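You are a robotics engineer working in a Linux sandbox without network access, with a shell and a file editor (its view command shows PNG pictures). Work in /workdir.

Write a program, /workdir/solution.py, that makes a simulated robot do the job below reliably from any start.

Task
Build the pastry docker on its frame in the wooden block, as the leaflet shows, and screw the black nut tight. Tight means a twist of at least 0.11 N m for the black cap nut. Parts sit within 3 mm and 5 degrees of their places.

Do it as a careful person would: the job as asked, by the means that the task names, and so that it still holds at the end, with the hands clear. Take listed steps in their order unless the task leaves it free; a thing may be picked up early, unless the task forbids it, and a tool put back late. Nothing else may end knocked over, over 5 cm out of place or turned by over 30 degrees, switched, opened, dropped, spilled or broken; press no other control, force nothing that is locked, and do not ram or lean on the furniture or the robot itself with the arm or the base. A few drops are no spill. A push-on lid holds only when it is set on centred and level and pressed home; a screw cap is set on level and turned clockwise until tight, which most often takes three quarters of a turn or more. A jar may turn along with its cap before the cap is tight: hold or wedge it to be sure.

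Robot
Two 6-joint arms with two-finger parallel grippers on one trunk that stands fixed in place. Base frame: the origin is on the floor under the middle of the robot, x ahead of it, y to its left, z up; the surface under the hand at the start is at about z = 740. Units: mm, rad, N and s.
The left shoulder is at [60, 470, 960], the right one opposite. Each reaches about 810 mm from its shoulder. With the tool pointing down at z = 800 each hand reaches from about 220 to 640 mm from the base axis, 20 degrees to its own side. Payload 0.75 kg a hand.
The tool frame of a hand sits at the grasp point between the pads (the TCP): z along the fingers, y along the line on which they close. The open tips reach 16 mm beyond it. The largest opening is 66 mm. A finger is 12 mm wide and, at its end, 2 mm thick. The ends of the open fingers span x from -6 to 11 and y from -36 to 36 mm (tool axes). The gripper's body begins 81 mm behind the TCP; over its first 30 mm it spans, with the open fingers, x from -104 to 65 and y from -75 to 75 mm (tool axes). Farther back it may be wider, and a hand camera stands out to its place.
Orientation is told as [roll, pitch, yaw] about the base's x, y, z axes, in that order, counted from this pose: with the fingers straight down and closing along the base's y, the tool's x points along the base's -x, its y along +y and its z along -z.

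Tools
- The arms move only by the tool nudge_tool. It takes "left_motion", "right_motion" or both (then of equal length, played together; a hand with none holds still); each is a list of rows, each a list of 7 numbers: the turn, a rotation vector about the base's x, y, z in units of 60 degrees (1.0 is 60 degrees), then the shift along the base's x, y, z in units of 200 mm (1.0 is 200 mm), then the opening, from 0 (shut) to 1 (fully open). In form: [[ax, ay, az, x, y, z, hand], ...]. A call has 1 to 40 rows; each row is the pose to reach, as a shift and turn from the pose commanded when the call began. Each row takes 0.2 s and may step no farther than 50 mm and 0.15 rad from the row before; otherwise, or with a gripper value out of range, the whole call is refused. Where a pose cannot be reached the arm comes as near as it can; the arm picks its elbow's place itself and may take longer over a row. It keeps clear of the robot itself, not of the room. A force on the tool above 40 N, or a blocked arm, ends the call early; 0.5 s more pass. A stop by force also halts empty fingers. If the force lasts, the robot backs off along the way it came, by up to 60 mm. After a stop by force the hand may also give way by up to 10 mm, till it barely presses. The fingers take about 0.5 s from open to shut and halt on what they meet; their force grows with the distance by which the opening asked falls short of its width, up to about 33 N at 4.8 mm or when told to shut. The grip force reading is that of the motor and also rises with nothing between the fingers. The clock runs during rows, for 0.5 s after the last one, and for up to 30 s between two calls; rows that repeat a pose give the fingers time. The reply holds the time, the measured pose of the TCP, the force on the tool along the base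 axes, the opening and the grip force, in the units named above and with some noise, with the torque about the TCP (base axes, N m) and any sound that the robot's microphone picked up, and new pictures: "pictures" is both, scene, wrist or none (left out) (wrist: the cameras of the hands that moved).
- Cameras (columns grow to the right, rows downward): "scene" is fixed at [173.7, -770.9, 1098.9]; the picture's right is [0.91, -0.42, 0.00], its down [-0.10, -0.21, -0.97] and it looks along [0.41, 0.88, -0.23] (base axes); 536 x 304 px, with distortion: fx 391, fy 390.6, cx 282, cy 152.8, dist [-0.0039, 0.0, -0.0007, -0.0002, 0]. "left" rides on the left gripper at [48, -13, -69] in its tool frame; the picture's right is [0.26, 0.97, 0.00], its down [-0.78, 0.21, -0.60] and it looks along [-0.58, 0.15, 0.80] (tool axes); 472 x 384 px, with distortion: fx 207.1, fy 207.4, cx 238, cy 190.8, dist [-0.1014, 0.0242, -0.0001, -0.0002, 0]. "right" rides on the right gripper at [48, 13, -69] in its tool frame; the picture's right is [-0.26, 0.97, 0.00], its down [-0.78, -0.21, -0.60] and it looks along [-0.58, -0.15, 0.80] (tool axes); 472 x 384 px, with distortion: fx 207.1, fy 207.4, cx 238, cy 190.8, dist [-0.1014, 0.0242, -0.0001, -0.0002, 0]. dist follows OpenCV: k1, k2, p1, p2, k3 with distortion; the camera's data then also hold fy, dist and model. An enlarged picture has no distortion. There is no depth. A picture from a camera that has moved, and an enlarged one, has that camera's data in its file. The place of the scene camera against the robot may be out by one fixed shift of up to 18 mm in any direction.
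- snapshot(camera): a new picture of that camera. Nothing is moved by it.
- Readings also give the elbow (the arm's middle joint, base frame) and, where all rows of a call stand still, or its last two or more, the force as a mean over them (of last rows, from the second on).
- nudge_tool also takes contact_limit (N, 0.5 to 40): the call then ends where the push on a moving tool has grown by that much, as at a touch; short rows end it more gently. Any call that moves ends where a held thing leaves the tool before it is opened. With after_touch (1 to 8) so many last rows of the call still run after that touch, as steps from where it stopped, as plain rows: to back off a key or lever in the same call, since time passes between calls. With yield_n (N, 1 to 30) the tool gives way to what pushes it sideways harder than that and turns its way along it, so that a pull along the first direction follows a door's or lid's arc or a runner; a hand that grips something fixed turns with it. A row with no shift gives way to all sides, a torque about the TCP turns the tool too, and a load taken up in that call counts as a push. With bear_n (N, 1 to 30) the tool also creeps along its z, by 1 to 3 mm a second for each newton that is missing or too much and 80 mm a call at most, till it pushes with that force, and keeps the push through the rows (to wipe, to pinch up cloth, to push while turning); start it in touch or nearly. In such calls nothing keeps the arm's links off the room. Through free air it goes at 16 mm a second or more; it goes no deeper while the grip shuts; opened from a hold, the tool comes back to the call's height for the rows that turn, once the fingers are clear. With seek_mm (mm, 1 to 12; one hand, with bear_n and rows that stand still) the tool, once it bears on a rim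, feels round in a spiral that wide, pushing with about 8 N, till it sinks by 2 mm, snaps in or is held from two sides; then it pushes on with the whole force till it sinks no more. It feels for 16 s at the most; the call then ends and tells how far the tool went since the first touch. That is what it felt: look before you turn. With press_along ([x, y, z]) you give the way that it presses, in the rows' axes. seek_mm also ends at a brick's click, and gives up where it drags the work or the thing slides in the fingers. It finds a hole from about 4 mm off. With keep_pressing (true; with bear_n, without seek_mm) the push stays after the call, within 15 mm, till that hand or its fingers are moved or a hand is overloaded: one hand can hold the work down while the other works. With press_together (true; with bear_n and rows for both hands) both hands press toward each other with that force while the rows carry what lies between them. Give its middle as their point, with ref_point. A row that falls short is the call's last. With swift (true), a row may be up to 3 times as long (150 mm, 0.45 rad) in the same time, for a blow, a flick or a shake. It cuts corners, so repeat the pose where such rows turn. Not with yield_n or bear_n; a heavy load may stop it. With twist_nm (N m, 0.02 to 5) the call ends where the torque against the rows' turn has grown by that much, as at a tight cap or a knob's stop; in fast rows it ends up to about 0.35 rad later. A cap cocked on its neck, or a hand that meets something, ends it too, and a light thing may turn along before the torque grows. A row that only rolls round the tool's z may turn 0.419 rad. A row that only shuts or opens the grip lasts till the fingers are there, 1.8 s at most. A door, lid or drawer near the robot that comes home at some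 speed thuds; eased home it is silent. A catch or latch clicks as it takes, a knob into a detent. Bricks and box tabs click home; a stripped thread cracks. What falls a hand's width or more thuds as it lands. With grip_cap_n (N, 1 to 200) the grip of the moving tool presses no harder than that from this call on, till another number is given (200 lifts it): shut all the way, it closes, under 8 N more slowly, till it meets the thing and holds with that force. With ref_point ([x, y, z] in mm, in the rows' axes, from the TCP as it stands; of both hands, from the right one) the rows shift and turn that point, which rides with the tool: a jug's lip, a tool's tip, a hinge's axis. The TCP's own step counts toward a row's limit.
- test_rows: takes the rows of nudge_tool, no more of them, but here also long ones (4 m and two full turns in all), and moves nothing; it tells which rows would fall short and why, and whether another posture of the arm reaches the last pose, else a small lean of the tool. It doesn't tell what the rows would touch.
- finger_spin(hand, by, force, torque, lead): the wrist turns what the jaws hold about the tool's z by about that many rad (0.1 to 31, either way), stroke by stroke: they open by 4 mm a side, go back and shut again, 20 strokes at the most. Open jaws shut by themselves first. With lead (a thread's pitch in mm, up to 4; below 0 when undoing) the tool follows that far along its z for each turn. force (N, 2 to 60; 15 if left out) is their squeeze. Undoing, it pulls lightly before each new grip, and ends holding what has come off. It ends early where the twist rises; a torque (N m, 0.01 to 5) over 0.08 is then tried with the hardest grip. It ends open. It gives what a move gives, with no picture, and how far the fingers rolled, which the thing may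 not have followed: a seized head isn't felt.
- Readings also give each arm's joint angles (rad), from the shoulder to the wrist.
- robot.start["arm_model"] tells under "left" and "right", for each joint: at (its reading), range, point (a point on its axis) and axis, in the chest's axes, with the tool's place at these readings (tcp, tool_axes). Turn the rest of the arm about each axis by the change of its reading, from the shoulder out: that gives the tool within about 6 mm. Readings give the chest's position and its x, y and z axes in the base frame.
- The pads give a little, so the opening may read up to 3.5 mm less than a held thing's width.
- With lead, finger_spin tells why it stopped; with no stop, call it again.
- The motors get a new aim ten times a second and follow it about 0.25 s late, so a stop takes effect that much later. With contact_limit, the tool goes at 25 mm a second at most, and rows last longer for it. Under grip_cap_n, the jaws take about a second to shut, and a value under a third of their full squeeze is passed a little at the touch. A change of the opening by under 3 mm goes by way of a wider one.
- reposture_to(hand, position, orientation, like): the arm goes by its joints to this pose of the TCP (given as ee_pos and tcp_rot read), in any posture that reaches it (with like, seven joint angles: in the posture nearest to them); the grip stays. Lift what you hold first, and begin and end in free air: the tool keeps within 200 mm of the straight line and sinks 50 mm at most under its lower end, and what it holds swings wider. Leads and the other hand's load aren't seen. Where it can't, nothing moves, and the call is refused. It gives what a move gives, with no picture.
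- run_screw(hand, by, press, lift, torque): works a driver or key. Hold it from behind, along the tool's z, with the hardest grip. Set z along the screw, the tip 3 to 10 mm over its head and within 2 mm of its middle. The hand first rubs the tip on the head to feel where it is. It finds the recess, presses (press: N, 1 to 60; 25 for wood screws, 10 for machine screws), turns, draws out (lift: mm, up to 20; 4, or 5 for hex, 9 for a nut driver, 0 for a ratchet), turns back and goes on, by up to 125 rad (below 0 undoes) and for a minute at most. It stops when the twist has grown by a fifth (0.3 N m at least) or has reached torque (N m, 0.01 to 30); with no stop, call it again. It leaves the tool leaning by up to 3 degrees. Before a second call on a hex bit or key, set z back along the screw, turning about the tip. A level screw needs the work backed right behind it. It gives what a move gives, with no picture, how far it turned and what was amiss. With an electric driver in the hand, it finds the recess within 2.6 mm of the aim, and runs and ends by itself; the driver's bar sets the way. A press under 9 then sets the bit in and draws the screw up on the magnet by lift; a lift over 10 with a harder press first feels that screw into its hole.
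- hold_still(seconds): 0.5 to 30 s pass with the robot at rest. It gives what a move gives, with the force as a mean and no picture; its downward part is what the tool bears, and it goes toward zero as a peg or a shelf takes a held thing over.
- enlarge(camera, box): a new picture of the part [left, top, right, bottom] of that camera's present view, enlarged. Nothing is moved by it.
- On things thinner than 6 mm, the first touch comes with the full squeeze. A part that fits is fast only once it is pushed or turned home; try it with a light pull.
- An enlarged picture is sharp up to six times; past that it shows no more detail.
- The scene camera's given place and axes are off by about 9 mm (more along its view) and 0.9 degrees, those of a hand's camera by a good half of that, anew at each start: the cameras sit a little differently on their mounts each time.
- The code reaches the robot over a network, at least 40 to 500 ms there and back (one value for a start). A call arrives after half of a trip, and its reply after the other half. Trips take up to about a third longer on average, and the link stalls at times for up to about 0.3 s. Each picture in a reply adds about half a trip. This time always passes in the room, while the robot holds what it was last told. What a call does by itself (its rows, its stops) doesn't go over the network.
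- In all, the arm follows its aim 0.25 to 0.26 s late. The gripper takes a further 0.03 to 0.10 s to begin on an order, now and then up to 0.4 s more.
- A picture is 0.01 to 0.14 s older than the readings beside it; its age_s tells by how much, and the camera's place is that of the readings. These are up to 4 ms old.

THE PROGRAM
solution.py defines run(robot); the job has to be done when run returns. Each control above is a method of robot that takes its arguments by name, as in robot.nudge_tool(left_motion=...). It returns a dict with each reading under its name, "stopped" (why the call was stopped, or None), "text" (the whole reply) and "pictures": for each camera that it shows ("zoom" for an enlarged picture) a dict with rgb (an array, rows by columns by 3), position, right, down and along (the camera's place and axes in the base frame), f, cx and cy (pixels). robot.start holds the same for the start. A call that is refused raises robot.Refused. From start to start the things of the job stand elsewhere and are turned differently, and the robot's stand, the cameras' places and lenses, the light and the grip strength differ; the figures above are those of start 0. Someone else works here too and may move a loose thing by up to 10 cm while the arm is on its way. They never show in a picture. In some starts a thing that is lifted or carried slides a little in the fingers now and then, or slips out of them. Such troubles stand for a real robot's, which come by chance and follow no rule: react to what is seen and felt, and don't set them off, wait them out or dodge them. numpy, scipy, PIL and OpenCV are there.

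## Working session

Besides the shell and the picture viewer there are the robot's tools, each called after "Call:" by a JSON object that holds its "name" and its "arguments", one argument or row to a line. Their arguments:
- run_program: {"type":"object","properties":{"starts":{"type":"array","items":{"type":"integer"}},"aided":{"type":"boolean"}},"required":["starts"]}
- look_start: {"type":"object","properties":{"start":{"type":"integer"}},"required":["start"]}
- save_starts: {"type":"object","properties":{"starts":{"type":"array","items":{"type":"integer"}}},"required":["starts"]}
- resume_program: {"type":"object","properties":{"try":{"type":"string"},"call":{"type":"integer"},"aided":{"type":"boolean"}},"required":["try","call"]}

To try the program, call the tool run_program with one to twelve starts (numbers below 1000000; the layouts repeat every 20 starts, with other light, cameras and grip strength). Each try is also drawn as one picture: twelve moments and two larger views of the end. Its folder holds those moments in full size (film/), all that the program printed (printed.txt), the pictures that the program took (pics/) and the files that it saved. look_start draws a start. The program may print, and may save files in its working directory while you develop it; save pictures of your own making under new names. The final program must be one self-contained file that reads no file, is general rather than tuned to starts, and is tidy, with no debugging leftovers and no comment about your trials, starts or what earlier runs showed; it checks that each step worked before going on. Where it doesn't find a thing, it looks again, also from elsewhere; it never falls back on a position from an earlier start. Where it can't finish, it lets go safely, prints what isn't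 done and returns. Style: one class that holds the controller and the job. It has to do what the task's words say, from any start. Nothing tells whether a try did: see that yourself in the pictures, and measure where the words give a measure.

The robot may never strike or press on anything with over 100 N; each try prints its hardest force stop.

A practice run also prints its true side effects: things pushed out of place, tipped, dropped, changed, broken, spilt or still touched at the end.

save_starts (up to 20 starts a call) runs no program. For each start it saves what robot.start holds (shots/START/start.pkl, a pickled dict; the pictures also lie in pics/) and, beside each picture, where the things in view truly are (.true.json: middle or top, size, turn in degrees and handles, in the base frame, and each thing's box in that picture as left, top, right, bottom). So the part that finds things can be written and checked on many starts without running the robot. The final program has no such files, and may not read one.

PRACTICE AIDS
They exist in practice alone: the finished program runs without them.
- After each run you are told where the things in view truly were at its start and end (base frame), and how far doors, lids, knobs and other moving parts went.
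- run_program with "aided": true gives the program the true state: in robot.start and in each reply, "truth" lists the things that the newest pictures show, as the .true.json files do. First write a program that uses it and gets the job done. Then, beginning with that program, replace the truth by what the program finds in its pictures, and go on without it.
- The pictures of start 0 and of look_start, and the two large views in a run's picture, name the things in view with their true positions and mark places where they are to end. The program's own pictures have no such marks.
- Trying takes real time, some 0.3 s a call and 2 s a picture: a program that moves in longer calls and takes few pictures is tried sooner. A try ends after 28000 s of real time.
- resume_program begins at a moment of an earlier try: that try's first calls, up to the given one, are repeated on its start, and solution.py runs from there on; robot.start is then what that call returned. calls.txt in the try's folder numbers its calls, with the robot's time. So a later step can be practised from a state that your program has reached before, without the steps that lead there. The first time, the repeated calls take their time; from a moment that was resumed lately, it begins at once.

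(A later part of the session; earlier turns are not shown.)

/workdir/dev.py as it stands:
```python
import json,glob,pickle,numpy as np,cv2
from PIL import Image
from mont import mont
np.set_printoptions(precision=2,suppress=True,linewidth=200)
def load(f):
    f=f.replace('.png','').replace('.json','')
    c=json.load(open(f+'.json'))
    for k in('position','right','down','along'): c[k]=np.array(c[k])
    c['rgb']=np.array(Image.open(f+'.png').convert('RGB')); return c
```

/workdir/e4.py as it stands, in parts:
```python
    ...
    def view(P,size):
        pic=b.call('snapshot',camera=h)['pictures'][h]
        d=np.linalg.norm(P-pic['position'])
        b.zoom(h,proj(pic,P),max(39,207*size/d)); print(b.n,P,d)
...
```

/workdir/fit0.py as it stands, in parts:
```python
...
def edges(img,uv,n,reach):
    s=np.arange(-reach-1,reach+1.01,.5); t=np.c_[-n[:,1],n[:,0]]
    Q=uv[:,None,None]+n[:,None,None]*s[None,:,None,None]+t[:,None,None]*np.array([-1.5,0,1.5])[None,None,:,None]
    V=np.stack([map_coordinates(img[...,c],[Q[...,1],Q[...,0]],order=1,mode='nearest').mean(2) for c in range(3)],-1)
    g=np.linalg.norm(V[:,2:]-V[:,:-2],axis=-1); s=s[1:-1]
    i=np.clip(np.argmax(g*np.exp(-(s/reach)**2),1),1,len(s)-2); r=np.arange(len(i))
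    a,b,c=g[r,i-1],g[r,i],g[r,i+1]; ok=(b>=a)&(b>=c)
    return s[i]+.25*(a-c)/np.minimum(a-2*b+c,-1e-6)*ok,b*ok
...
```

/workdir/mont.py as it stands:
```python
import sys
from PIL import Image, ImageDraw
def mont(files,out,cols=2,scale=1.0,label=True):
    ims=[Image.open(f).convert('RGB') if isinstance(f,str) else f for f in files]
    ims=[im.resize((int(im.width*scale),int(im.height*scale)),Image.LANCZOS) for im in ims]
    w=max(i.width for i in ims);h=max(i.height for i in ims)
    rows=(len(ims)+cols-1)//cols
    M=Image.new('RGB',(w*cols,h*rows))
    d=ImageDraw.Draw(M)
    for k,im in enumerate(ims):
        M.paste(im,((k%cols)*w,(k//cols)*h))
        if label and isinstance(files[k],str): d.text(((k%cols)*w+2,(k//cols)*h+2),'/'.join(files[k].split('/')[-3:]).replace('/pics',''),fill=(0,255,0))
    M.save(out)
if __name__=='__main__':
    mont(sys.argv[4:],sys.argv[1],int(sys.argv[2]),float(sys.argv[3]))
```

View /workdir/v/a.png

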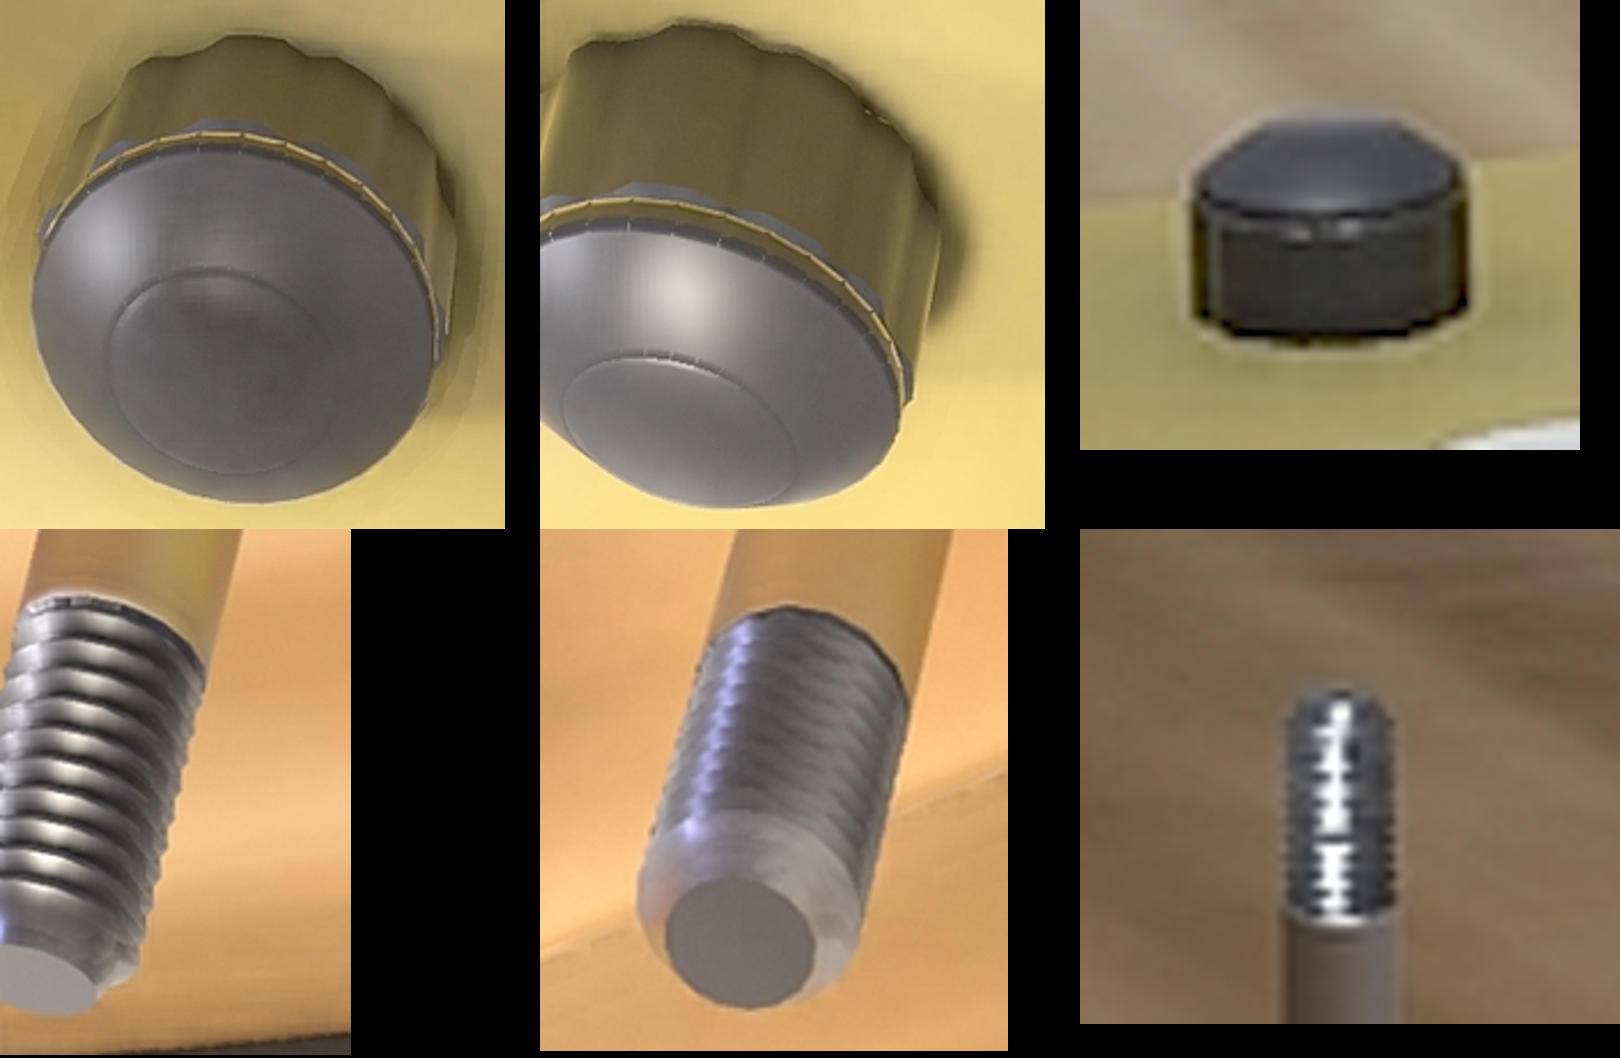

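```bash
cd /workdir; mkdir -p src; cat > src/1_geom.py <<'EOF'
"""Builds the pastry docker: wheels and spacers in turn onto the axle, then the cap nut, screwed tight.

The arms are soft and their readings are off by several degrees, so all fine work is measured with
the hand cameras: outlines of the parts are fitted to enlarged pictures, and the same fits calibrate
the arms as the job goes on. Lengths are in mm, angles in rad.
"""
from types import SimpleNamespace

import cv2
import numpy as np
from scipy.ndimage import map_coordinates
from scipy.optimize import least_squares
from scipy.spatial.transform import Rotation

DEG = np.pi / 180
UP = np.array([0.0, 0.0, 1.0])
TOOL_DOWN = np.diag([-1.0, 1.0, -1.0])
TABLE_Z = 740.0

# The leaflet's order, and the parts' measures. A part's origin is the middle of its underside.
ORDER = ("wheel", "spacer", "wheel", "spacer", "wheel", "spacer", "wheel", "nut")
WIDTH = {"wheel": 51.0, "spacer": 19.0, "nut": 26.0}
HEIGHT = {"wheel": 10.0, "spacer": 10.0, "nut": 17.0}
SPIKE_PITCH = 30 * DEG
AXLE_LENGTH = 82.0

# Weights of red, green and blue that make a part brighter than whatever lies behind it.
TINT = {"wheel": (-0.75, 0.0, 1.0), "spacer": (0.7, -1.0, 0.0), "nut": (-0.6, -0.6, 0.3),
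        "collar": (-0.9, 0.0, 1.0), "tip": (-0.9, 0.0, 1.0)}


# ---------------------------------------------------------------------------------------- geometry

def turn(vector):
    return Rotation.from_rotvec(np.asarray(vector, float)).as_matrix()


def turn_of(matrix):
    return Rotation.from_matrix(matrix).as_rotvec()


def unit(vector):
    return vector / np.maximum(np.linalg.norm(vector, axis=-1, keepdims=True), 1e-9)


def swing(start, end):
    """The shortest turn that takes one direction into another."""
    axis = np.cross(start, end)
    return turn(unit(axis) * np.arctan2(np.linalg.norm(axis), np.dot(start, end)))


def pose(position, axes=np.eye(3)):
    matrix = np.eye(4)
    matrix[:3, :3], matrix[:3, 3] = axes, position
    return matrix


def inverse(frame):
    return pose(-frame[:3, :3].T @ frame[:3, 3], frame[:3, :3].T)


def carry(frame, points):
    return np.asarray(points, float) @ frame[:3, :3].T + frame[:3, 3]


def shifted(frame, shift):
    return pose(frame[:3, 3] + shift, frame[:3, :3])


def gap(start, end):
    """Shift and turn from one pose to another, along the base's axes."""
    return np.r_[end[:3, 3] - start[:3, 3], turn_of(end[:3, :3] @ start[:3, :3].T)]


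def tilt_of(frame):
    return np.arccos(np.clip(frame[2, 2], -1, 1))

EOF
cat > src/2_vision.py <<'EOF'

# ---------------------------------------------------------------------------------------- pictures

def project(view, points):
    """Pixels at which points appear. A view holds a picture, its lens data and its camera's pose."""
    local = carry(inverse(view.frame), points)
    flat = local[..., :2] / np.maximum(local[..., 2:], 1e-3)
    square = np.minimum((flat ** 2).sum(-1, keepdims=True), 3.0)
    return view.centre + view.f * flat * (1 + view.k1 * square + view.k2 * square ** 2)


def rays(view, pixels):
    bent = (np.asarray(pixels, float) - view.centre) / view.f
    flat = bent
    for _ in range(8):
        square = (flat ** 2).sum(-1, keepdims=True)
        flat = bent / (1 + view.k1 * square + view.k2 * square ** 2)
    return unit(np.concatenate([flat, np.ones_like(flat[..., :1])], -1) @ view.frame[:3, :3].T)


def on_level(view, pixels, height):
    """Where the rays through these pixels meet the level plane at that height."""
    eye, way = view.frame[:3, 3], rays(view, pixels)
    return eye + way * (height - eye[2]) / np.minimum(way[..., 2:], -0.05)


def arc(radius, height, angles):
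    """Points of a level circle and their tangents."""
    cos, sin = np.cos(angles), np.sin(angles)
    return np.c_[radius * cos, radius * sin, 0 * cos + height], np.c_[-sin, cos, 0 * cos]


def flanks(low, high, eye, count):
    """The two outline edges of an upright cone between two (radius, height) pairs."""
    slope = (high[0] - low[0]) / (high[1] - low[1])
    spread = np.arccos(np.clip((low[0] + slope * (eye[2] - low[1])) / np.hypot(eye[0], eye[1]), -1, 1))
    angles = np.arctan2(eye[1], eye[0]) + np.array([spread, -spread])
    foot, head = arc(*low, angles)[0], arc(*high, angles)[0]
    points = foot[:, None] + (head - foot)[:, None] * np.linspace(0, 1, count)[:, None]
    return points.reshape(-1, 3), np.repeat((head - foot) * [[1], [-1]], count, axis=0)


def spikes(eye):
    """Outline of the outer half of a wheel's spikes, without what the hub hides."""
    points, tangents = [], []
    for angle in np.arange(12) * SPIKE_PITCH:
        out = np.array([np.cos(angle), np.sin(angle), 0.0])
        spike = pose([0, 0, 5], np.c_[np.cross(UP, out), UP, out])
        local = carry(inverse(spike), eye)
        facing = np.arctan2(local[1], local[0]) + np.pi * (local[2] > 25.5)
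        sides, end = flanks((2.38, 20.5), (1.45, 24.7), local, 4), arc(1.28, 25.5, facing + np.array([-0.4, 0, 0.4]))
        points.append(carry(spike, np.r_[sides[0], end[0]]))
        tangents.append(np.r_[sides[1], end[1] * (1 if local[2] > 25.5 else -1)] @ spike[:3, :3].T)
    points, tangents = np.concatenate(points), np.concatenate(tangents)
    at_top = points + (eye - points) * (10 - points[:, 2:]) / (eye[2] - points[:, 2:])
    free = np.hypot(at_top[:, 0], at_top[:, 1]) > 16.2
    return points[free], tangents[free]


S = dict(hub=15.6, hubz=10., mouth=4.26, sr=9.5, sb=.5, sh=10., nr=12.2, nz=12.3, nf=12.6, nfz=0.3, ni=6.3, niz=16., tr=2., cr=2.95, tl=12., tc=1.2, col=10.)


def outline(kind, eye):
    """A thing's edges as seen from the eye: points, tangents, and which are outer edges."""
    near = np.arctan2(eye[1], eye[0])
    far, half, full = near + np.pi, np.linspace(-1, 1, 30), np.arange(30) * np.pi / 15
    if kind == "wheel":
        outer, inner = [spikes(eye)], [arc(S['hub'], 10, far + 1.3 * half), arc(S['mouth'], 10, full)]
    elif kind == "spacer":
        outer = [arc(S['sr']-S['sb'], S['sh'], far + 0.8 * half), arc(S['sr'], S['sb'], near + 1.35 * half),
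                 flanks((S['sr'], 1), (S['sr'], 9), eye, 8)]
        inner = [arc(S['mouth'], S['sh'], full)]
    elif kind == "nut":
        outer = [arc(S['nr'], S['nz'], far + 1.3 * half), arc(S['nf'], S['nfz'], near + 1.2 * half),
                 flanks((S['nf'], 1), (S['nf'], 10), eye, 5)]
        inner = [arc(S['nr'], S['nz'], near + 1.3 * half), arc(S['ni'], S['niz'], near + 1.2 * half[::2])]
    elif kind == "collar":
        outer, inner = [arc(S['col'], 0, far + np.sign(half) * 0.5 + 2.6 * half)], []
    else:
        outer = []
        inner = [flanks((S['cr'], -S['tl']+.5), (S['cr'], -2), eye, 16), arc(S['tr'], 0, full),
                 arc(S['cr'], -S['tl'], near + 1.2 * half[::2])]
    points, tangents = (np.concatenate(column) for column in zip(*(outer + inner)))
    return points, tangents, np.arange(len(points)) < sum(len(edge[0]) for edge in outer)


def traced(view, kind, frame):
    """A posed thing's edge points, their pixels, their outward normals in space and in the picture."""
    eye = view.frame[:3, 3]
    points, tangents, outer = outline(kind, carry(inverse(frame), eye))
    points = carry(frame, points)
    normals = np.cross(points - eye, tangents @ frame[:3, :3].T)
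    across = normals @ view.frame[:3, :2]
    size = np.maximum(np.linalg.norm(across, axis=1, keepdims=True), 1e-9)
    return points, project(view, points), normals / size, across / size, outer


def search_outline(view, kind, guesses, slack):
    """Slides each guessed pose across the picture by up to slack; gives the one that meets most edges."""
    eye = view.frame[:3, 3]
    per_mm = view.f / carry(inverse(view.frame), guesses[0][:3, 3])[2]
    cell = max(1.0, per_mm * (0.2 if kind == "tip" else 0.4))
    small = cv2.resize(cv2.GaussianBlur(view.rgb, (0, 0), cell), None, fx=1 / cell, fy=1 / cell)
    reach = int(slack * per_mm / cell) + 1
    pad = 2 * reach + 1
    slopes = np.stack([cv2.Sobel(small, -1, 1, 0), cv2.Sobel(small, -1, 0, 1)]) / 8
    slopes = np.pad(slopes, ((0, 0), (pad, pad), (pad, pad), (0, 0)))
    tinted, cap = slopes @ np.float32(TINT[kind]), 0.03 * view.rgb.mean()
    plain = slopes[..., 0 if kind != "wheel" else 1]
    best = (-1.0, guesses[0])
    for guess in guesses:
        _, pixels, _, across, outer = traced(view, kind, guess)
        total = np.zeros((pad, pad), np.float32)
        corners = np.round((pixels + 0.5) / cell - 0.5).astype(int) + pad - reach
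        for (u, v), (nu, nv), is_outer in zip(corners, np.float32(across), outer):
            window = (tinted if is_outer else plain)[:, max(v, 0):v + pad, max(u, 0):u + pad]
            if window.shape[1:] == total.shape:
                slope = window[0] * nu + window[1] * nv
                total += np.clip(-slope if is_outer else np.abs(slope), 0, cap)
        v, u = np.unravel_index(total.argmax(), total.shape)
        if total[v, u] / len(pixels) > best[0]:
            middle = guess[:3, 3]
            way = rays(view, project(view, middle) + (np.array([u, v]) - reach) * cell)
            axes = swing(unit(middle - eye), way) @ guess[:3, :3]
            best = (total[v, u] / len(pixels), pose(eye + way * np.linalg.norm(middle - eye), axes))
    return best[1]


def edge_offsets(image, tint, pixels, across, outer, reach):
    """How far along its normal the picture's edge lies from each pixel, and how clear it is (0 to 1)."""
    steps = np.arange(-reach - 1, reach + 1.01, 0.5)
    beside = across[:, ::-1] * [1, -1]
    spots = (pixels[:, None, None] + across[:, None, None] * steps[:, None, None]
             + beside[:, None, None] * np.array([[-1.5], [0.0], [1.5]]))
    colours = np.stack([map_coordinates(image[..., c], [spots[..., 1], spots[..., 0]], order=1,
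                                        mode="nearest").mean(2) for c in range(3)], -1)
    change, steps = colours[:, 2:] - colours[:, :-2], steps[1:-1]
    strength = np.where(outer[:, None], -change @ np.array(tint), np.linalg.norm(change, axis=2) / 1.5)
    peak = np.clip((strength * np.exp(-0.7 * (steps / reach) ** 2)).argmax(1), 1, len(steps) - 2)
    before, top, after = (strength[np.arange(len(peak)), peak + k] for k in (-1, 0, 1))
    inside = ((pixels > 2) & (pixels < np.array(image.shape[1::-1]) - 3)).all(1)
    valid = inside & (top >= before) & (top >= after) & (top > 0)
    offsets = steps[peak] + valid * 0.25 * (before - after) / np.minimum(before - 2 * top + after, -1e-6)
    return offsets, valid * top ** 2 / (top ** 2 + (0.015 * image.mean()) ** 2)


def fit_outline(view, kind, frame, prior, spread):
    """Refines a pose on the picture's edges, held to the prior within spread (mm, rad).

    Gives the pose and the share of the outline that lies on a clear edge."""
    image = cv2.GaussianBlur(view.rgb, (0, 0), 0.9)
    hold = np.repeat(1 / np.array(spread, float) ** 2, 3)
    for reach in (9, 7, 5, 4, 3, 3, 2.5):
        points, pixels, normals, across, outer = traced(view, kind, frame)
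        offsets, clear = edge_offsets(image, TINT[kind], pixels, across, outer, reach)
        scale = view.f / carry(inverse(view.frame), points)[:, 2:]
        slopes = scale * np.c_[normals, np.cross(points - frame[:3, 3], normals)]
        to_prior, step = gap(frame, prior), np.zeros(6)
        to_prior[3:] = turn_of(swing(frame[:3, 2], prior[:3, 2]))
        for _ in range(5):
            weighted = slopes.T * clear / (1 + ((offsets - slopes @ step) / (0.3 * reach)) ** 2)
            step = np.linalg.solve(weighted @ slopes + np.diag(hold), weighted @ offsets + hold * to_prior)
        frame = pose(frame[:3, 3] + step[:3], turn(step[3:]) @ frame[:3, :3])
    misses = offsets - slopes @ step
    fit_outline.cost = np.mean(clear * np.log1p((misses / .75) ** 2))
    return frame, float(np.mean(clear * (np.abs(misses) < 1.3)))


def locate(view, kind, guess, slack, spread, spin_known=False):
    """Finds a thing near a guessed pose in an enlarged picture. Gives its pose and the fit's score."""
    eye = view.frame[:3, 3]
    depths = (0.0,) if slack < 4 else (-0.06, 0.0, 0.06)
    spins = np.arange(6) * SPIKE_PITCH / 6 if kind == "wheel" and not spin_known else (0.0,)
    guesses = [shifted(guess, (guess[:3, 3] - eye) * depth) @ pose(0, turn(UP * spin))
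               for depth in depths for spin in spins]
    return fit_outline(view, kind, search_outline(view, kind, guesses, slack), guess, spread)

EOF
cat >> dev.py <<'EOF'
def lib():
    g={}
    for f in ('src/1_geom.py','src/2_vision.py'): exec(open(f).read(),g)
    return g
from types import SimpleNamespace
def toview(c):
    from scipy.spatial.transform import Rotation
    F=np.eye(4); F[:3,:3]=Rotation.from_matrix(np.c_[c['right'],c['down'],c['along']]).as_matrix(); F[:3,3]=c['position']
    d=c.get('dist') or [0,0]
    return SimpleNamespace(rgb=c['rgb'].astype(np.float32),frame=F,f=c['f'],centre=np.array([c['cx'],c['cy']]),k1=d[0],k2=d[1])
def draw(L,v,items,s=1.5,crop=None):
    im=cv2.resize(np.clip(v.rgb,0,255).astype('uint8'),None,fx=s,fy=s); U=[]
    for kind,F in items:
        _,px,_,ac,outer=L['traced'](v,kind,F); U.append(px)
        for u,o in zip(px,outer): cv2.circle(im,tuple(np.round((u+.5)*s-.5).astype(int)),1,(0,255,0) if o else (0,120,255),-1)
    im=Image.fromarray(im)
    if crop:
        c=(np.concatenate(U).min(0)+np.concatenate(U).max(0))/2*s; im=im.crop((int(c[0]-crop/2),int(c[1]-crop/2),int(c[0]+crop/2),int(c[1]+crop/2)))
    return im
EOF
cat > t1.py <<'EOF'
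from dev import *
import time
L=lib(); globals().update(L)
P='runs/006_start2/pics/';Q='runs/003_start0/pics/'
sets={'wheel':[(P+n,(623,280,749)) for n in('029','032','035')]+[(Q+n,(507,216,749)) for n in('059','061')],
'spacer':[(P+n,(626,192,749)) for n in('016','020','023')],'nut':[(P+n,(518,288,749)) for n in('004','007','011')],
'tip':[(f,(536,64.5,865)) for f in(P+'041',P+'045',P+'050',Q+'013')],'collar':[(f,(536,64.5,783)) for f in(P+'042',P+'046',Q+'012')]}
par={'spacer':['sb','sh'],'nut':['nr','nz','nfz','ni','niz'],'tip':['tr','tl'],'wheel':['hub','mouth'],'collar':[]}
ims=[]
for k,ss in sets.items():
    vs=[toview(load(f+'_zoom')) for f,_ in ss]; t=time.time()
    R=[locate(v,k,pose(X),22,(20,.07)) for v,(_,X) in zip(vs,ss)]; print(k,(time.time()-t)/len(vs))
    def cost():
        c=0
        for v,(F,_),(_,X) in zip(vs,R,ss): _,sc=fit_outline(v,k,F,pose(X),(20,.07)); c+=fit_outline.cost-sc
        return c
    if k!='wheel':
      c0=cost()
      for st in (.3,.15,.07,.03):
        for rep in range(2):
          for p in par[k]:
            for d in(st,-st):
                while True:
                    S[p]+=d; c=cost()
                    if c<c0: c0=c
                    else: S[p]-=d; break
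          R=[fit_outline(v,k,F,pose(X),(20,.07)) for v,(F,_),(_,X) in zip(vs,R,ss)]; c0=cost()
    print({p:round(S[p],2) for p in par[k]})
    for v,(F,sc) in zip(vs,R):
        print('  ',F[:3,3],np.degrees(F[:2,2]),round(sc,2)); ims.append(draw(L,v,[(k,F)],1.2 if k in('wheel','nut') else 1.7,350))
mont(ims[3:],'v/a.png',5)
EOF
time python t1.py
```

```text
wheel 0.5915270805358886
{'hub': 15.6, 'mouth': 4.26}
   [620.51 271.92 750.52] [-1.57 -2.19] 0.74
   [619.49 270.47 750.62] [-1.6  -2.09] 0.78
   [614.98 261.98 751.93] [-1.08 -0.32] 0.76
   [511.48 211.29 740.74] [-0.91 -2.06] 0.74
   [510.47 209.86 740.76] [-0.82 -2.05] 0.7
spacer 0.09928369522094727
{'sb': 0.41, 'sh': 9.99}
   [623.25 185.07 750.03] [-0.03 -3.77] 0.69
   [622.12 183.74 749.83] [-0.69 -3.  ] 0.75
   [616.66 175.57 751.31] [-0.9  -0.38] 0.72
nut 0.06693991025288899
{'nr': 11.76, 'nz': 11.78, 'nfz': 0.27, 'ni': 6.51, 'niz': 16.1}
   [512.33 280.81 757.67] [-3.86 -1.34] 0.68
   [511.32 279.28 755.98] [-4.54 -0.83] 0.66
   [504.24 268.8  756.32] [-4.19  2.18] 0.44
tip 0.12951123714447021
{'tr': 1.97, 'tl': 11.09}
   [531.97  57.23 865.81] [-2.44 -1.59] 0.84
   [530.83  56.43 865.73] [-2.51 -1.47] 0.85
   [524.88  50.52 859.55] [  9.39 -10.1 ] 0.46
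   [541.09  60.24 856.71] [-1.91 -2.37] 0.73
collar 0.05791115760803223
{}
   [541.97  54.99 762.17] [-0.61 -1.09] 0.75
   [540.59  54.22 765.24] [-1.01 -1.5 ] 0.72
   [550.37  59.35 757.8 ] [-0.19 -2.5 ] 0.8
real	0m45.257s
user	0m43.129s
sys	0m0.501s
```

View /workdir/v/a.png

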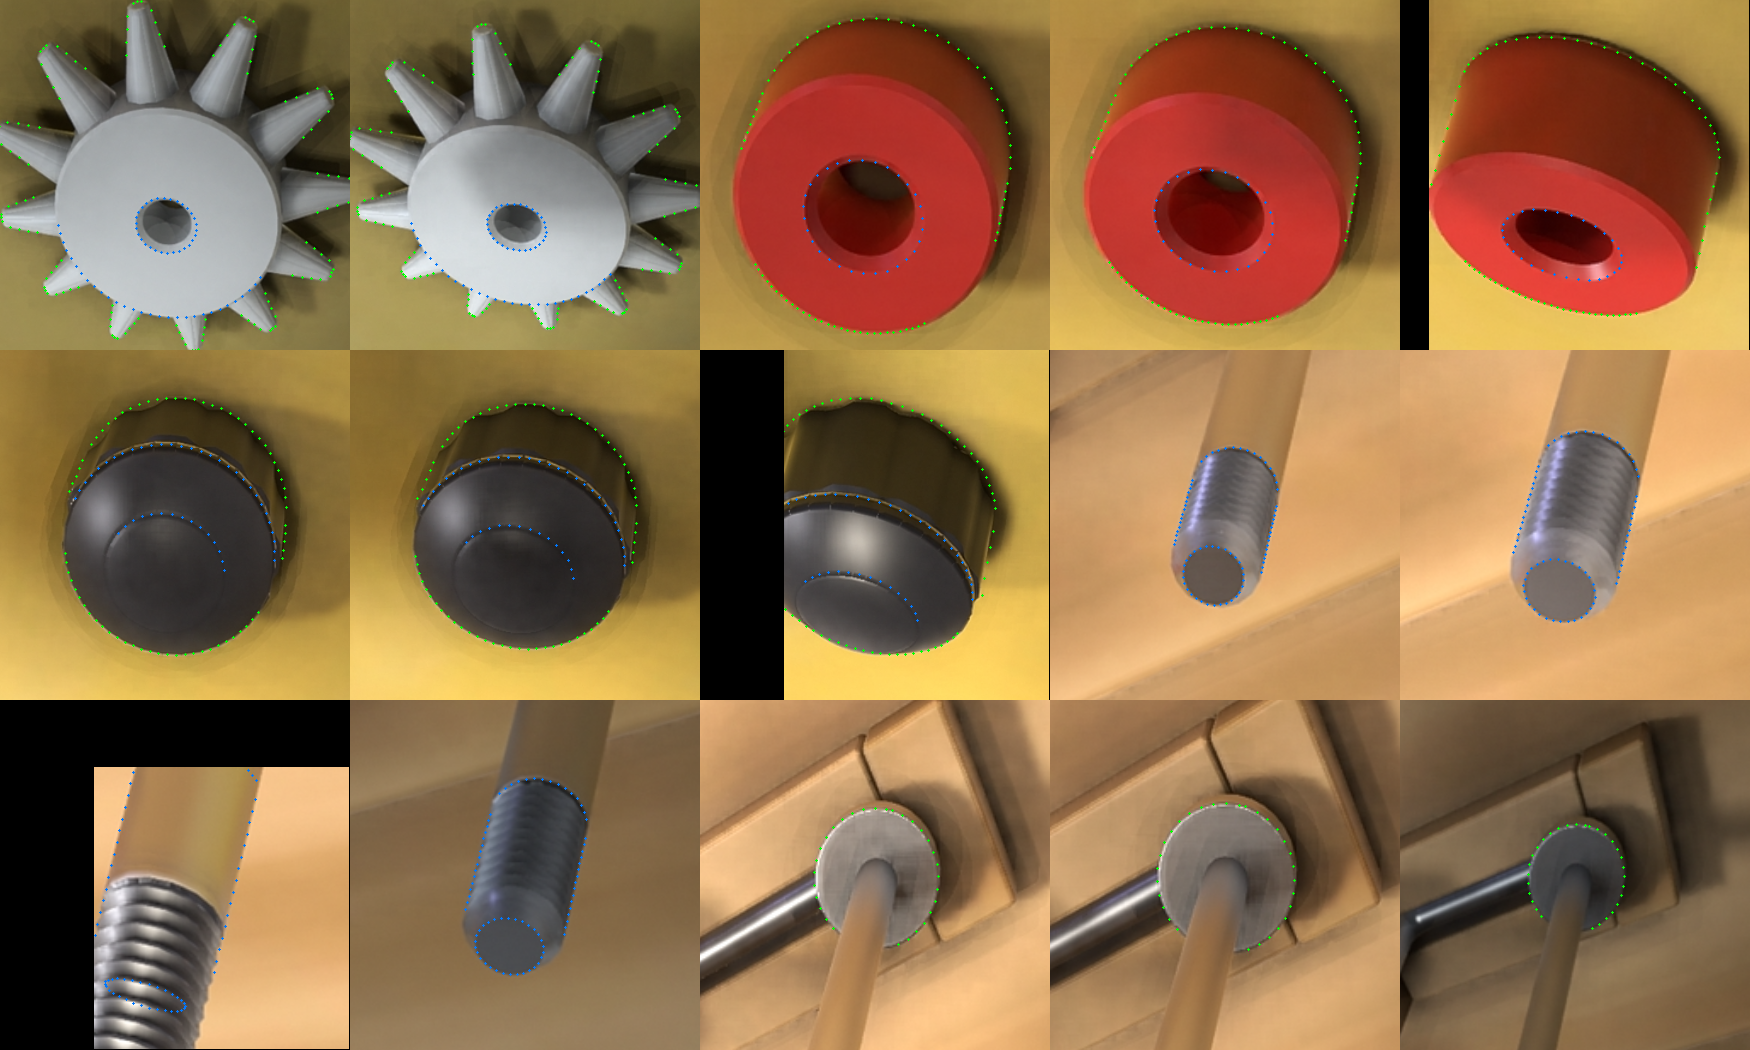

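```bash
cd /workdir; python - <<'EOF'
from dev import *
L=lib(); globals().update(L)
import collections
V=collections.defaultdict(list)
for s in range(20):
    d=pickle.load(open(f'shots/{s}/start.pkl','rb'))
    for c in('left','right','scene'):
        rgb=d['pictures'][c]['rgb'].astype(float)+1
        if c=='scene': continue
        for t in json.load(open(f'shots/{s}/pics/000_{c}.true.json'))['things']:
            if 'box' not in t: continue
            l,u,r,b=t['box']; k=t['name'].split()[-1]
            if l<2 or r>470 or u<2: continue
            w,h=r-l,b-u
            px=rgb[u+h//4:b-h//4+1,l+w//4:r-w//4+1].reshape(-1,3)
            if k in('wheel','spacer','nut','board'):
                m=np.median(px,0)
                if k=='nut' or m.max()>60: V[k].append([m[0],m[1]/m[0],m[2]/m[0],s])
        for px in (rgb[60:100,200:280],rgb[20:60,100:180]):
            m=np.median(px.reshape(-1,3),0); V['wood'].append([m[0],m[1]/m[0],m[2]/m[0],s])
        m=np.median(rgb[175:195,90:120].reshape(-1,3) if c=='left' else rgb[175:195,350:380].reshape(-1,3),0); V['finger'].append([m[0],m[1]/m[0],m[2]/m[0],s])
for k,v in V.items():
    print(k,len(v)); print(np.percentile(np.array(v)[:,:3],[0,5,50,95,100],axis=0).T)
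EOF
```

```text
wheel 96
[[174.   208.38 247.   256.   256.  ]
 [  0.93   0.95   1.     1.03   1.04]
 [  0.83   0.89   0.98   1.03   1.03]]
spacer 63
[[106.   137.15 172.   202.   222.5 ]
 [  0.28   0.3    0.35   0.41   0.42]
 [  0.19   0.2    0.25   0.29   0.31]]
nut 20
[[44.   48.75 57.   68.55 69.5 ]
 [ 0.86  0.86  0.93  1.04  1.05]
 [ 0.72  0.73  0.86  1.05  1.07]]
board 35
[[170.   181.5  214.   246.3  255.  ]
 [  0.81   0.82   0.87   0.91   0.96]
 [  0.39   0.41   0.45   0.51   0.55]]
wood 80
[[ 49.   131.25 184.   243.2  255.  ]
 [  0.73   0.77   0.81   0.92   1.07]
 [  0.5    0.53   0.61   0.75   1.43]]
finger 40
[[ 8.   12.95 36.75 52.2  59.5 ]
 [ 0.78  0.8   0.92  1.    1.04]
 [ 0.58  0.59  0.85  1.01  1.17]]
```

```bash
cd /workdir; cat > src/2b_blobs.py <<'EOF'

def blobs(view, kind, height):
    """Outlines, on the level plane at that height, of the patches of a kind's colour that lie on wood or board."""
    red, green, blue = np.moveaxis(cv2.GaussianBlur(view.rgb, (0, 0), 0.6), -1, 0)
    warm = (blue < 0.78 * red) & (green > 0.6 * red) & (red > 40)
    usual = np.median(red[warm]) if warm.any() else 150.0
    if kind == "wheel":
        mask = (blue > 0.8 * red) & (blue > 0.45 * usual)
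    elif kind == "nut":
        mask = (red < 0.42 * usual) & (blue > 0.45 * red) | (red < 0.25 * usual) & (green > 0.6 * red)
    else:
        mask = (green < 0.56 * red) & (red > 0.25 * usual)
    found = []
    for contour in cv2.findContours(np.uint8(mask), cv2.RETR_EXTERNAL, cv2.CHAIN_APPROX_NONE)[0]:
        if cv2.contourArea(contour) < 20:
            continue
        patch = cv2.drawContours(np.zeros(mask.shape, np.uint8), [contour], 0, 1, -1)
        around = cv2.dilate(patch, np.ones((11, 11))) > cv2.dilate(patch, np.ones((5, 5)))
        if warm[around].mean() > 0.55:
            found.append(np.float32(on_level(view, contour[:, 0], height)[:, :2]))
    return found


def spot_parts(view, kind):
    """Rough places of the patches in a wide picture that have the colour and size of a part."""
    places = []
    for edge in blobs(view, kind, TABLE_Z + 5 + HEIGHT[kind] / 2):
        middle, sides, _ = cv2.minAreaRect(edge)
        if 0.65 * WIDTH[kind] < min(sides) and max(sides) < 1.15 * WIDTH[kind] + 1.3 * HEIGHT[kind]:
            places.append(np.array([*middle, TABLE_Z + 5]))
    return places


def spot_handle(view):
    """Middle and direction of the frame's red handle, or None."""
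    for edge in blobs(view, "handle", TABLE_Z + HANDLE_HEIGHT):
        middle, sides, angle = cv2.minAreaRect(edge)
        if 75 < max(sides) < 125 and 14 < min(sides) < 45:
            angle = (angle + 90 * (sides[1] > sides[0])) * DEG
            return np.array([*middle, TABLE_Z + HANDLE_HEIGHT]), np.array([np.cos(angle), np.sin(angle), 0.0])
    return None


def spot_fingertips(view, opening):
    """How far the camera sits from its nominal place, by the near corners of the open fingertips.

    The view is given in the frame of the fingertips. Gives the shift and what is left unexplained."""
    bright = cv2.GaussianBlur(view.rgb[..., 0], (0, 0), 0.7)
    _, labels, stats, _ = cv2.connectedComponentsWithStats(np.uint8(bright < 0.45 * np.percentile(bright, 75)))
    corners, ways = np.array([[6, -opening / 2, 0], [6, opening / 2, 0]]), []
    for corner in corners:
        expected = project(view, corner)
        outward = unit(unit(project(view, corner + [1, 0, 1]) - expected)
                       + 0.5 * unit(project(view, corner * [1, 0.9, 1]) - expected))
        dark = np.argwhere((labels > 0) & (stats[labels, cv2.CC_STAT_AREA] > 3000))[:, ::-1]
        dark = dark[np.linalg.norm(dark - expected, axis=1) < 0.17 * view.f]
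        if not len(dark):
            return np.zeros(3), np.inf
        ways.append(rays(view, dark[np.argsort(dark @ outward)[-3:]].mean(0) + 0.7 * outward))
    crossing = np.concatenate([np.eye(3) - np.outer(way, way) for way in ways])
    wanted = np.concatenate([crossing[3 * k:3 * k + 3] @ (corners[k] - view.frame[:3, 3]) for k in (0, 1)])
    shift = np.linalg.lstsq(crossing, wanted, rcond=None)[0]
    return shift, np.linalg.norm(crossing @ shift - wanted)

EOF
sed -i 's/^AXLE_LENGTH = 82.0/AXLE_LENGTH = 82.0\nHANDLE_HEIGHT = 78.0/' src/1_geom.py
sed -i "s#'src/2_vision.py')#'src/2_vision.py','src/2b_blobs.py')#" dev.py
cat > t2.py <<'EOF'
from dev import *
L=lib(); globals().update(L)
A=[]
for s in range(20):
    d=pickle.load(open(f'shots/{s}/start.pkl','rb'))
    for c in('left','right'):
        v=toview(d['pictures'][c]); T=json.load(open(f'shots/{s}/pics/000_{c}.true.json'))['things']
        out=''
        for k in('wheel','spacer','nut'):
            tr=[np.array(t['centre']) for t in T if t['name'].endswith(k)]
            f=spot_parts(v,k)
            out+=f' {k} {len(tr)}:'+','.join('%.0f'%min([np.linalg.norm((p-t)[:2]) for t in tr]+[999]) for p in f)
        h=spot_handle(v)
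        tool=pose(d[c+'_ee_pos'],Rotation.from_euler('xyz',d[c+'_tcp_rot']).as_matrix()@TOOL_DOWN)@pose([0,0,16])
        v.frame=inverse(tool)@v.frame
        sh,e=spot_fingertips(v,d[c+'_grip_width']); A.append(np.r_[sh,e])
        print(s,c,out,None if h is None else (h[0][:2].round(),h[1][:2]),sh.round(1),round(e,2))
print(v.frame)
A=np.array(A); 
for k in(0,1): a=A[k::2]; a=a[a[:,3]<1.5]; print(len(a),a.mean(0),a.std(0))
EOF
python t2.py
```

```text
Traceback (most recent call last):
  File "/workdir/t2.py", line 7, in <module>
    v=toview(d['pictures'][c]); T=json.load(open(f'shots/{s}/pics/000_{c}.true.json'))['things']
  File "/workdir/dev.py", line 18, in toview
    d=c.get('dist') or [0,0]
      ^^^^^^^^^^^^^^^^^^^^^^
ValueError: The truth value of an array with more than one element is ambiguous. Use a.any() or a.all()
```

```bash
cd /workdir; sed -i "s/d=c.get('dist') or \[0,0\]/d=c.get('dist',[0,0])/" dev.py; python t2.py
```

```text
0 left  wheel 4:31,20 spacer 3:25 nut 1: None [-0.6  2.  -6. ] 0.02
0 right  wheel 4:25,19,32 spacer 3:16,25 nut 1: (array([534., -73.]), array([-0.02,  1.  ])) [-3.7 -4.4  6.7] 0.04
1 left  wheel 4:22,20 spacer 3:19 nut 1:23 None [-5.8  2.6  6.9] 0.01
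1 right  wheel 4:57 spacer 3: nut 1: None [ -3.    2.4 -37. ] 0.5
2 left  wheel 4:47,29 spacer 3:46 nut 1:29 None [-3.8  7.   2.8] 0.28
2 right  wheel 4:15,12 spacer 3:12,16 nut 1: None [-8.8  2.  11.3] 0.12
3 left  wheel 4:17,10 spacer 3:19 nut 1:8 None [-8.1  1.4 13.8] 0.06
3 right  wheel 4:9,8,5 spacer 3:8,7 nut 1: (array([538., -66.]), array([0.1, 1. ])) [ 0.6 -1.3  3.5] 0.2
4 left  wheel 4:18,16,26 spacer 3:19 nut 1:15 None [-6.8  6.8 11.1] 0.39
4 right  wheel 4:16,12 spacer 3:18,11 nut 1: (array([546., -40.]), array([0.01, 1.  ])) [-7.7 -5.   2.7] 0.16
5 left  wheel 4:87,55,58 spacer 3:65,77 nut 1:74 None [-1.8 -6.3 -2.8] 0.29
5 right  wheel 4:19,14 spacer 3:25,118,8 nut 1: None [-5.9 -0.5  7.6] 0.14
6 left  wheel 4:21,16 spacer 3:20 nut 1:19 None [-5.9  0.8  3.1] 0.5
6 right  wheel 4:14,9,16 spacer 3:14 nut 1: (array([527., -42.]), array([-0.02,  1.  ])) [ 0.7 -4.  -1.3] 0.05
7 left  wheel 4:22,21 spacer 3:26 nut 1:17 None [-4.6  4.   2.8] 0.4
7 right  wheel 4:11,12,32 spacer 3:13,11 nut 1: (array([539., -42.]), array([0.04, 1.  ])) [-4.5 -4.3  7.8] 0.33
8 left  wheel 4:44,32 spacer 3: nut 1: None [-1.4  2.   0.6] 0.41
8 right  wheel 4:19,12 spacer 3:23,7 nut 1: None [-8.2 -1.4  3.3] 0.02
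9 left  wheel 4:12,12 spacer 3:40 nut 1:15 None [-1.2  2.6  4.6] 0.2
9 right  wheel 4:10,7,24 spacer 3:13,4 nut 1: None [-3.   1.  -0.6] 0.14
10 left  wheel 4:5,3 spacer 3:3 nut 1:6 None [-3.4 -3.4 -0.9] 0.08
10 right  wheel 4:33,26 spacer 3:32,27 nut 1: (array([523., -82.]), array([0.13, 0.99])) [-5.1 -0.6  3. ] 0.11
11 left  wheel 4:11,12 spacer 3:20 nut 1:5 None [0.  1.2 0.6] 0.39
11 right  wheel 4:19,12,22 spacer 3:19,14 nut 1: None [-1.3  1.9 -4. ] 0.12
12 left  wheel 4:39,28 spacer 3:22 nut 1:34 None [-2.6  0.4  6.3] 0.07
12 right  wheel 4:37,28 spacer 3:35,31 nut 1: None [ 3.9  1.2 -0.3] 0.09
13 left  wheel 4:23,26,55 spacer 3:32,92 nut 1:18 None [ 6.5 -4.6  1.4] 0.06
13 right  wheel 4:14,11 spacer 3:16,10 nut 1: (array([523., -67.]), array([0.08, 1.  ])) [-2.8 -0.6 -6.2] 0.24
14 left  wheel 4:21,16 spacer 3:19,25 nut 1:16 (array([527., -68.]), array([-0.11,  0.99])) [-1.9 -2.2  4.8] 0.28
14 right  wheel 4:14,11 spacer 3:10,13 nut 1: None [-2.9 -3.1  7.2] 0.11
15 left  wheel 4:12,3 spacer 3:6 nut 1: None [-12.7   7.4   7.5] 0.19
15 right  wheel 4:16,13 spacer 3:17,11 nut 1: None [-4.1  0.4  3.7] 0.24
16 left  wheel 4:7,5 spacer 3:8 nut 1:3 None [-5.2  1.7  6.4] 0.1
16 right  wheel 4:50,41,60 spacer 3:47,42 nut 1: None [-5.2 -2.4  2.1] 0.04
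17 left  wheel 4:30,25 spacer 3:31 nut 1:24 None [-8.6  4.9  2. ] 0.49
17 right  wheel 4:34,28 spacer 3:37,25 nut 1: None [-7.7 -6.6 10. ] 0.08
18 left  wheel 4:12,7,20 spacer 3:13 nut 1:8 None [ 0.4 -1.6  3.3] 0.03
18 right  wheel 4:65,49 spacer 3:60,51 nut 1: (array([573., -72.]), array([-0.01,  1.  ])) [ 3.   3.7 -8.2] 0.43
19 left  wheel 4:30,18 spacer 3:22 nut 1:25 None [-5.4  1.7 -0.4] 0.43
19 right  wheel 4:4,4,19 spacer 3:1,5 nut 1:23 None [ 1.2  4.2 -7.7] 0.14
[[ -0.26  -0.77  -0.58  47.92]
 [  0.97  -0.21  -0.15  12.18]
 [ -0.    -0.6    0.8  -85.44]
 [  0.     0.     0.     1.  ]]
20 [-3.64  1.42  3.39  0.24] [3.95 3.63 4.47 0.17]
20 [-3.22 -0.87  0.18  0.16] [ 3.58  2.94 10.12  0.13]
```

```bash
cd /workdir; cat > t3.py <<'EOF'
from dev import *
L=lib(); globals().update(L)
d=pickle.load(open(f'shots/0/start.pkl','rb'))
tool=pose(d['left_ee_pos'],Rotation.from_euler('xyz',d['left_tcp_rot']).as_matrix()@TOOL_DOWN)@pose([2.5,0,16])
M=inverse(tool)@toview(d['pictures']['left']).frame
ims=[]
for extra in(0,1,2,3):
  for n,w in(('003',66),('006',40),('008',20.1)):
    v=toview(load(f'runs/004_start0/pics/{n}_zoom')); v.frame=M
    sh,e=spot_fingertips(v,w+extra); print(extra,w,sh,round(e,2))
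    if extra==1:
        v.frame=shifted(M,sh)
        for sg in(-1,1):
            px=project(v,[[6,sg*(w+extra)/2,0],[-6,sg*(w+extra)/2,0]]); c=px.mean(0).astype(int)
            im=cv2.resize((255*(v.rgb[c[1]-35:c[1]+35,c[0]-25:c[0]+25]/255)**.6).astype('uint8'),None,fx=6,fy=6,interpolation=cv2.INTER_CUBIC)
            for p in px: cv2.circle(im,tuple(((p-c+[25.5,35.5])*6).astype(int)),3,(0,255,0),-1)
            ims.append(Image.fromarray(im))
mont(ims,'v/a.png',6)
EOF
python t3.py
```

```text
0 66 [ 2.6   1.7  -7.63] 0.11
0 40 [ 2.36  1.78 -7.08] 0.07
0 20.1 [ 1.52  1.95 -5.27] 0.04
1 66 [ 3.22  1.53 -9.04] 0.11
1 40 [ 3.37  1.51 -9.4 ] 0.07
1 20.1 [ 3.49  1.42 -9.8 ] 0.04
2 66 [  3.84   1.37 -10.46] 0.11
2 40 [  4.39   1.24 -11.73] 0.08
2 20.1 [  5.46   0.9  -14.33] 0.05
3 66 [  4.45   1.21 -11.87] 0.11
3 40 [  5.4    0.98 -14.05] 0.08
3 20.1 [  7.43   0.37 -18.86] 0.05
```

View /workdir/v/a.png

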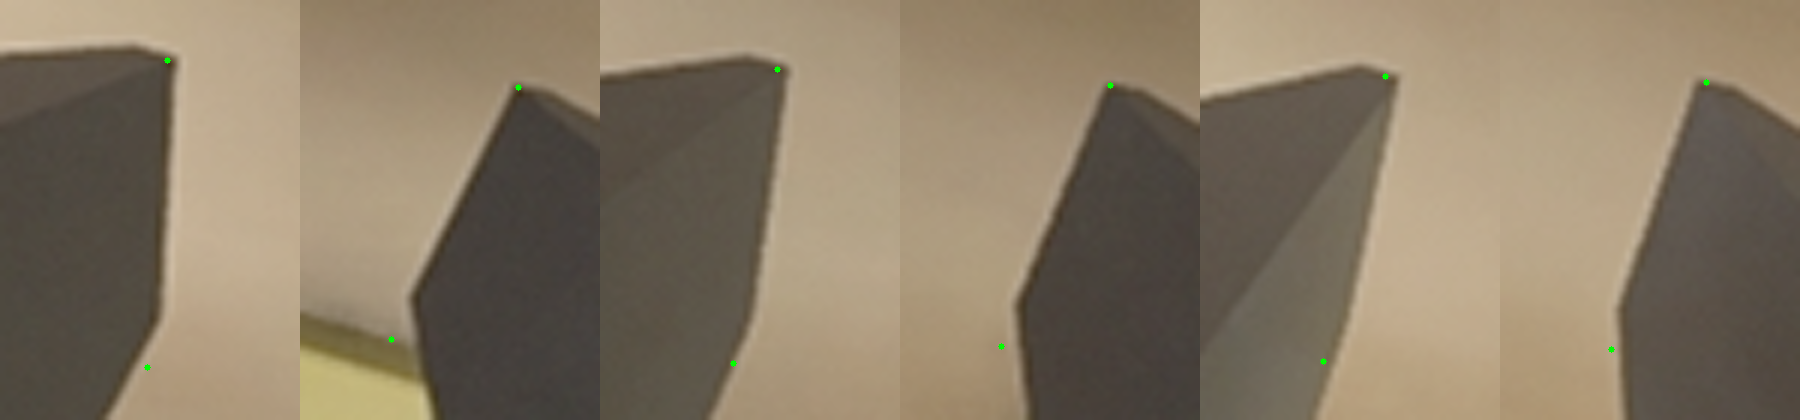

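```bash
cd /workdir; python - <<'EOF'
import re
s=open('src/2_vision.py').read()
s=s.replace('''S = dict(''','''def finger_edges():
    """Outline of the open fingers, from the middle between their ends."""
    points, tangents = [], []
    for side in (1, -1):
        for start, way in (((5.05, S['w']/2+S['t'], 0), (S['a1']*20, S['a2']*20, -20)), ((5.05, S['w']/2, 0), (-10.1, 0, 0)),
                           ((-5.05, S['w']/2, 0), (-S['a3']*25, S['a4']*25, -25))):
            points.append((np.array(start) + np.outer(np.linspace(0.1, 0.9, 12), way)) * [1, side, 1])
            tangents.append(np.tile(np.multiply(way, [side, 1, side]) * (-1 if way[0] < 0 else 1), (12, 1)))
    return np.concatenate(points), np.concatenate(tangents)


S = dict(w=66., t=1.5, a1=.22, a2=.45, a3=.5, a4=.09, ''')
s=s.replace('''    elif kind == "collar":''','''    elif kind == "fingers":
        outer, inner = [finger_edges()], []
    elif kind == "collar":''')
s=s.replace("sb=.5, sh=10., nr=12.2, nz=12.3, nf=12.6, nfz=0.3, ni=6.3, niz=16., tr=2., cr=2.95, tl=12., tc=1.2, col=10.","sb=.4, sh=10., nr=12.4, nz=12.4, nf=13., nfz=0.3, ni=6.85, niz=16.6, tr=1.97, cr=2.95, tl=11.1, col=9.")
open('src/2_vision.py','w').write(s)
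s=open('src/1_geom.py').read()
s=s.replace('''"tip": (-0.9, 0.0, 1.0)}''','''"tip": (-0.9, 0.0, 1.0), "fingers": (-0.5, -0.3, 0.0)}''')
open('src/1_geom.py','w').write(s)
s=open('src/2b_blobs.py').read()
s=s[:s.index('def spot_fingertips')]
open('src/2b_blobs.py','w').write(s.rstrip()+'\n\n')
EOF
cat > t3.py <<'EOF'
from dev import *
L=lib(); globals().update(L)
d=pickle.load(open(f'shots/0/start.pkl','rb'))
tool=pose(d['left_ee_pos'],Rotation.from_euler('xyz',d['left_tcp_rot']).as_matrix()@TOOL_DOWN)@pose([3.4,0,16])
M=inverse(tool)@toview(d['pictures']['left']).frame
vs=[]
for n,w in(('003',66),('006',40),('008',20.1)):
    v=toview(load(f'runs/004_start0/pics/{n}_zoom')); v.frame=M; vs.append((v,w))
F0=pose([-2.9,-1.6,8.6])
def res(x):
    for k,a in zip(('t','a1','a2','a3','a4'),x): S[k]=a
    out=[]
    for (v,w),D in zip(vs,DD):
        S['w']=w; _,px,_,ac,_=traced(v,'fingers',pose(x[5:8],turn([0,0,x[8]])))
        out.append(((px-D[0])*ac).sum(1)*D[1])
    return np.r_[np.concatenate(out),(x[:5]-x0[:5])*[.1,1,1,1,1]]
x0=np.r_[1.5,.22,.45,.5,.09,F0[:3,3],0]; x=x0.copy()
for reach in(12,8,5,3,2):
    DD=[]
    for k,a in zip(('t','a1','a2','a3','a4'),x): S[k]=a
    for v,w in vs:
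        S['w']=w; _,px,_,ac,o=traced(v,'fingers',pose(x[5:8],turn([0,0,x[8]]))); off,cl=edge_offsets(cv2.GaussianBlur(v.rgb,(0,0),.9),TINT['fingers'],px,ac,o,reach)
        DD.append((px+ac*off[:,None],cl))
    x=least_squares(res,x,loss='cauchy',f_scale=reach/4).x; print(np.round(x,3).tolist(),np.abs(res(x)).mean(),DD[0][1].reshape(6,12).mean(1))
ims=[]
for v,w in vs: S['w']=w; ims.append(draw(L,v,[('fingers',pose(x[5:8]))],1.2))
mont(ims,'v/a.png',3)
EOF
python t3.py
```

```text
[2.386, 0.252, 0.269, 0.45, 0.06, -2.799, -1.594, 11.073, 0.005] 0.45028329037112574 [0.27 0.17 0.22 0.07 0.22 0.18]
[1.774, 0.218, 0.308, 0.323, 0.014, -2.413, -1.567, 11.446, 0.005] 0.28832038852826347 [0.24 0.15 0.18 0.1  0.22 0.15]
[2.36, 0.237, 0.267, 0.308, 0.009, -2.695, -1.453, 11.337, 0.009] 0.15089286026378376 [0.22 0.16 0.26 0.07 0.22 0.15]
[3.164, 0.255, 0.242, 0.325, 0.017, -3.122, -1.447, 11.058, 0.004] 0.0672735837740302 [0.22 0.09 0.23 0.04 0.2  0.06]
[3.36, 0.257, 0.235, 0.36, 0.041, -3.235, -1.45, 11.036, 0.001] 0.03553893370012932 [0.19 0.08 0.07 0.04 0.22 0.07]
```

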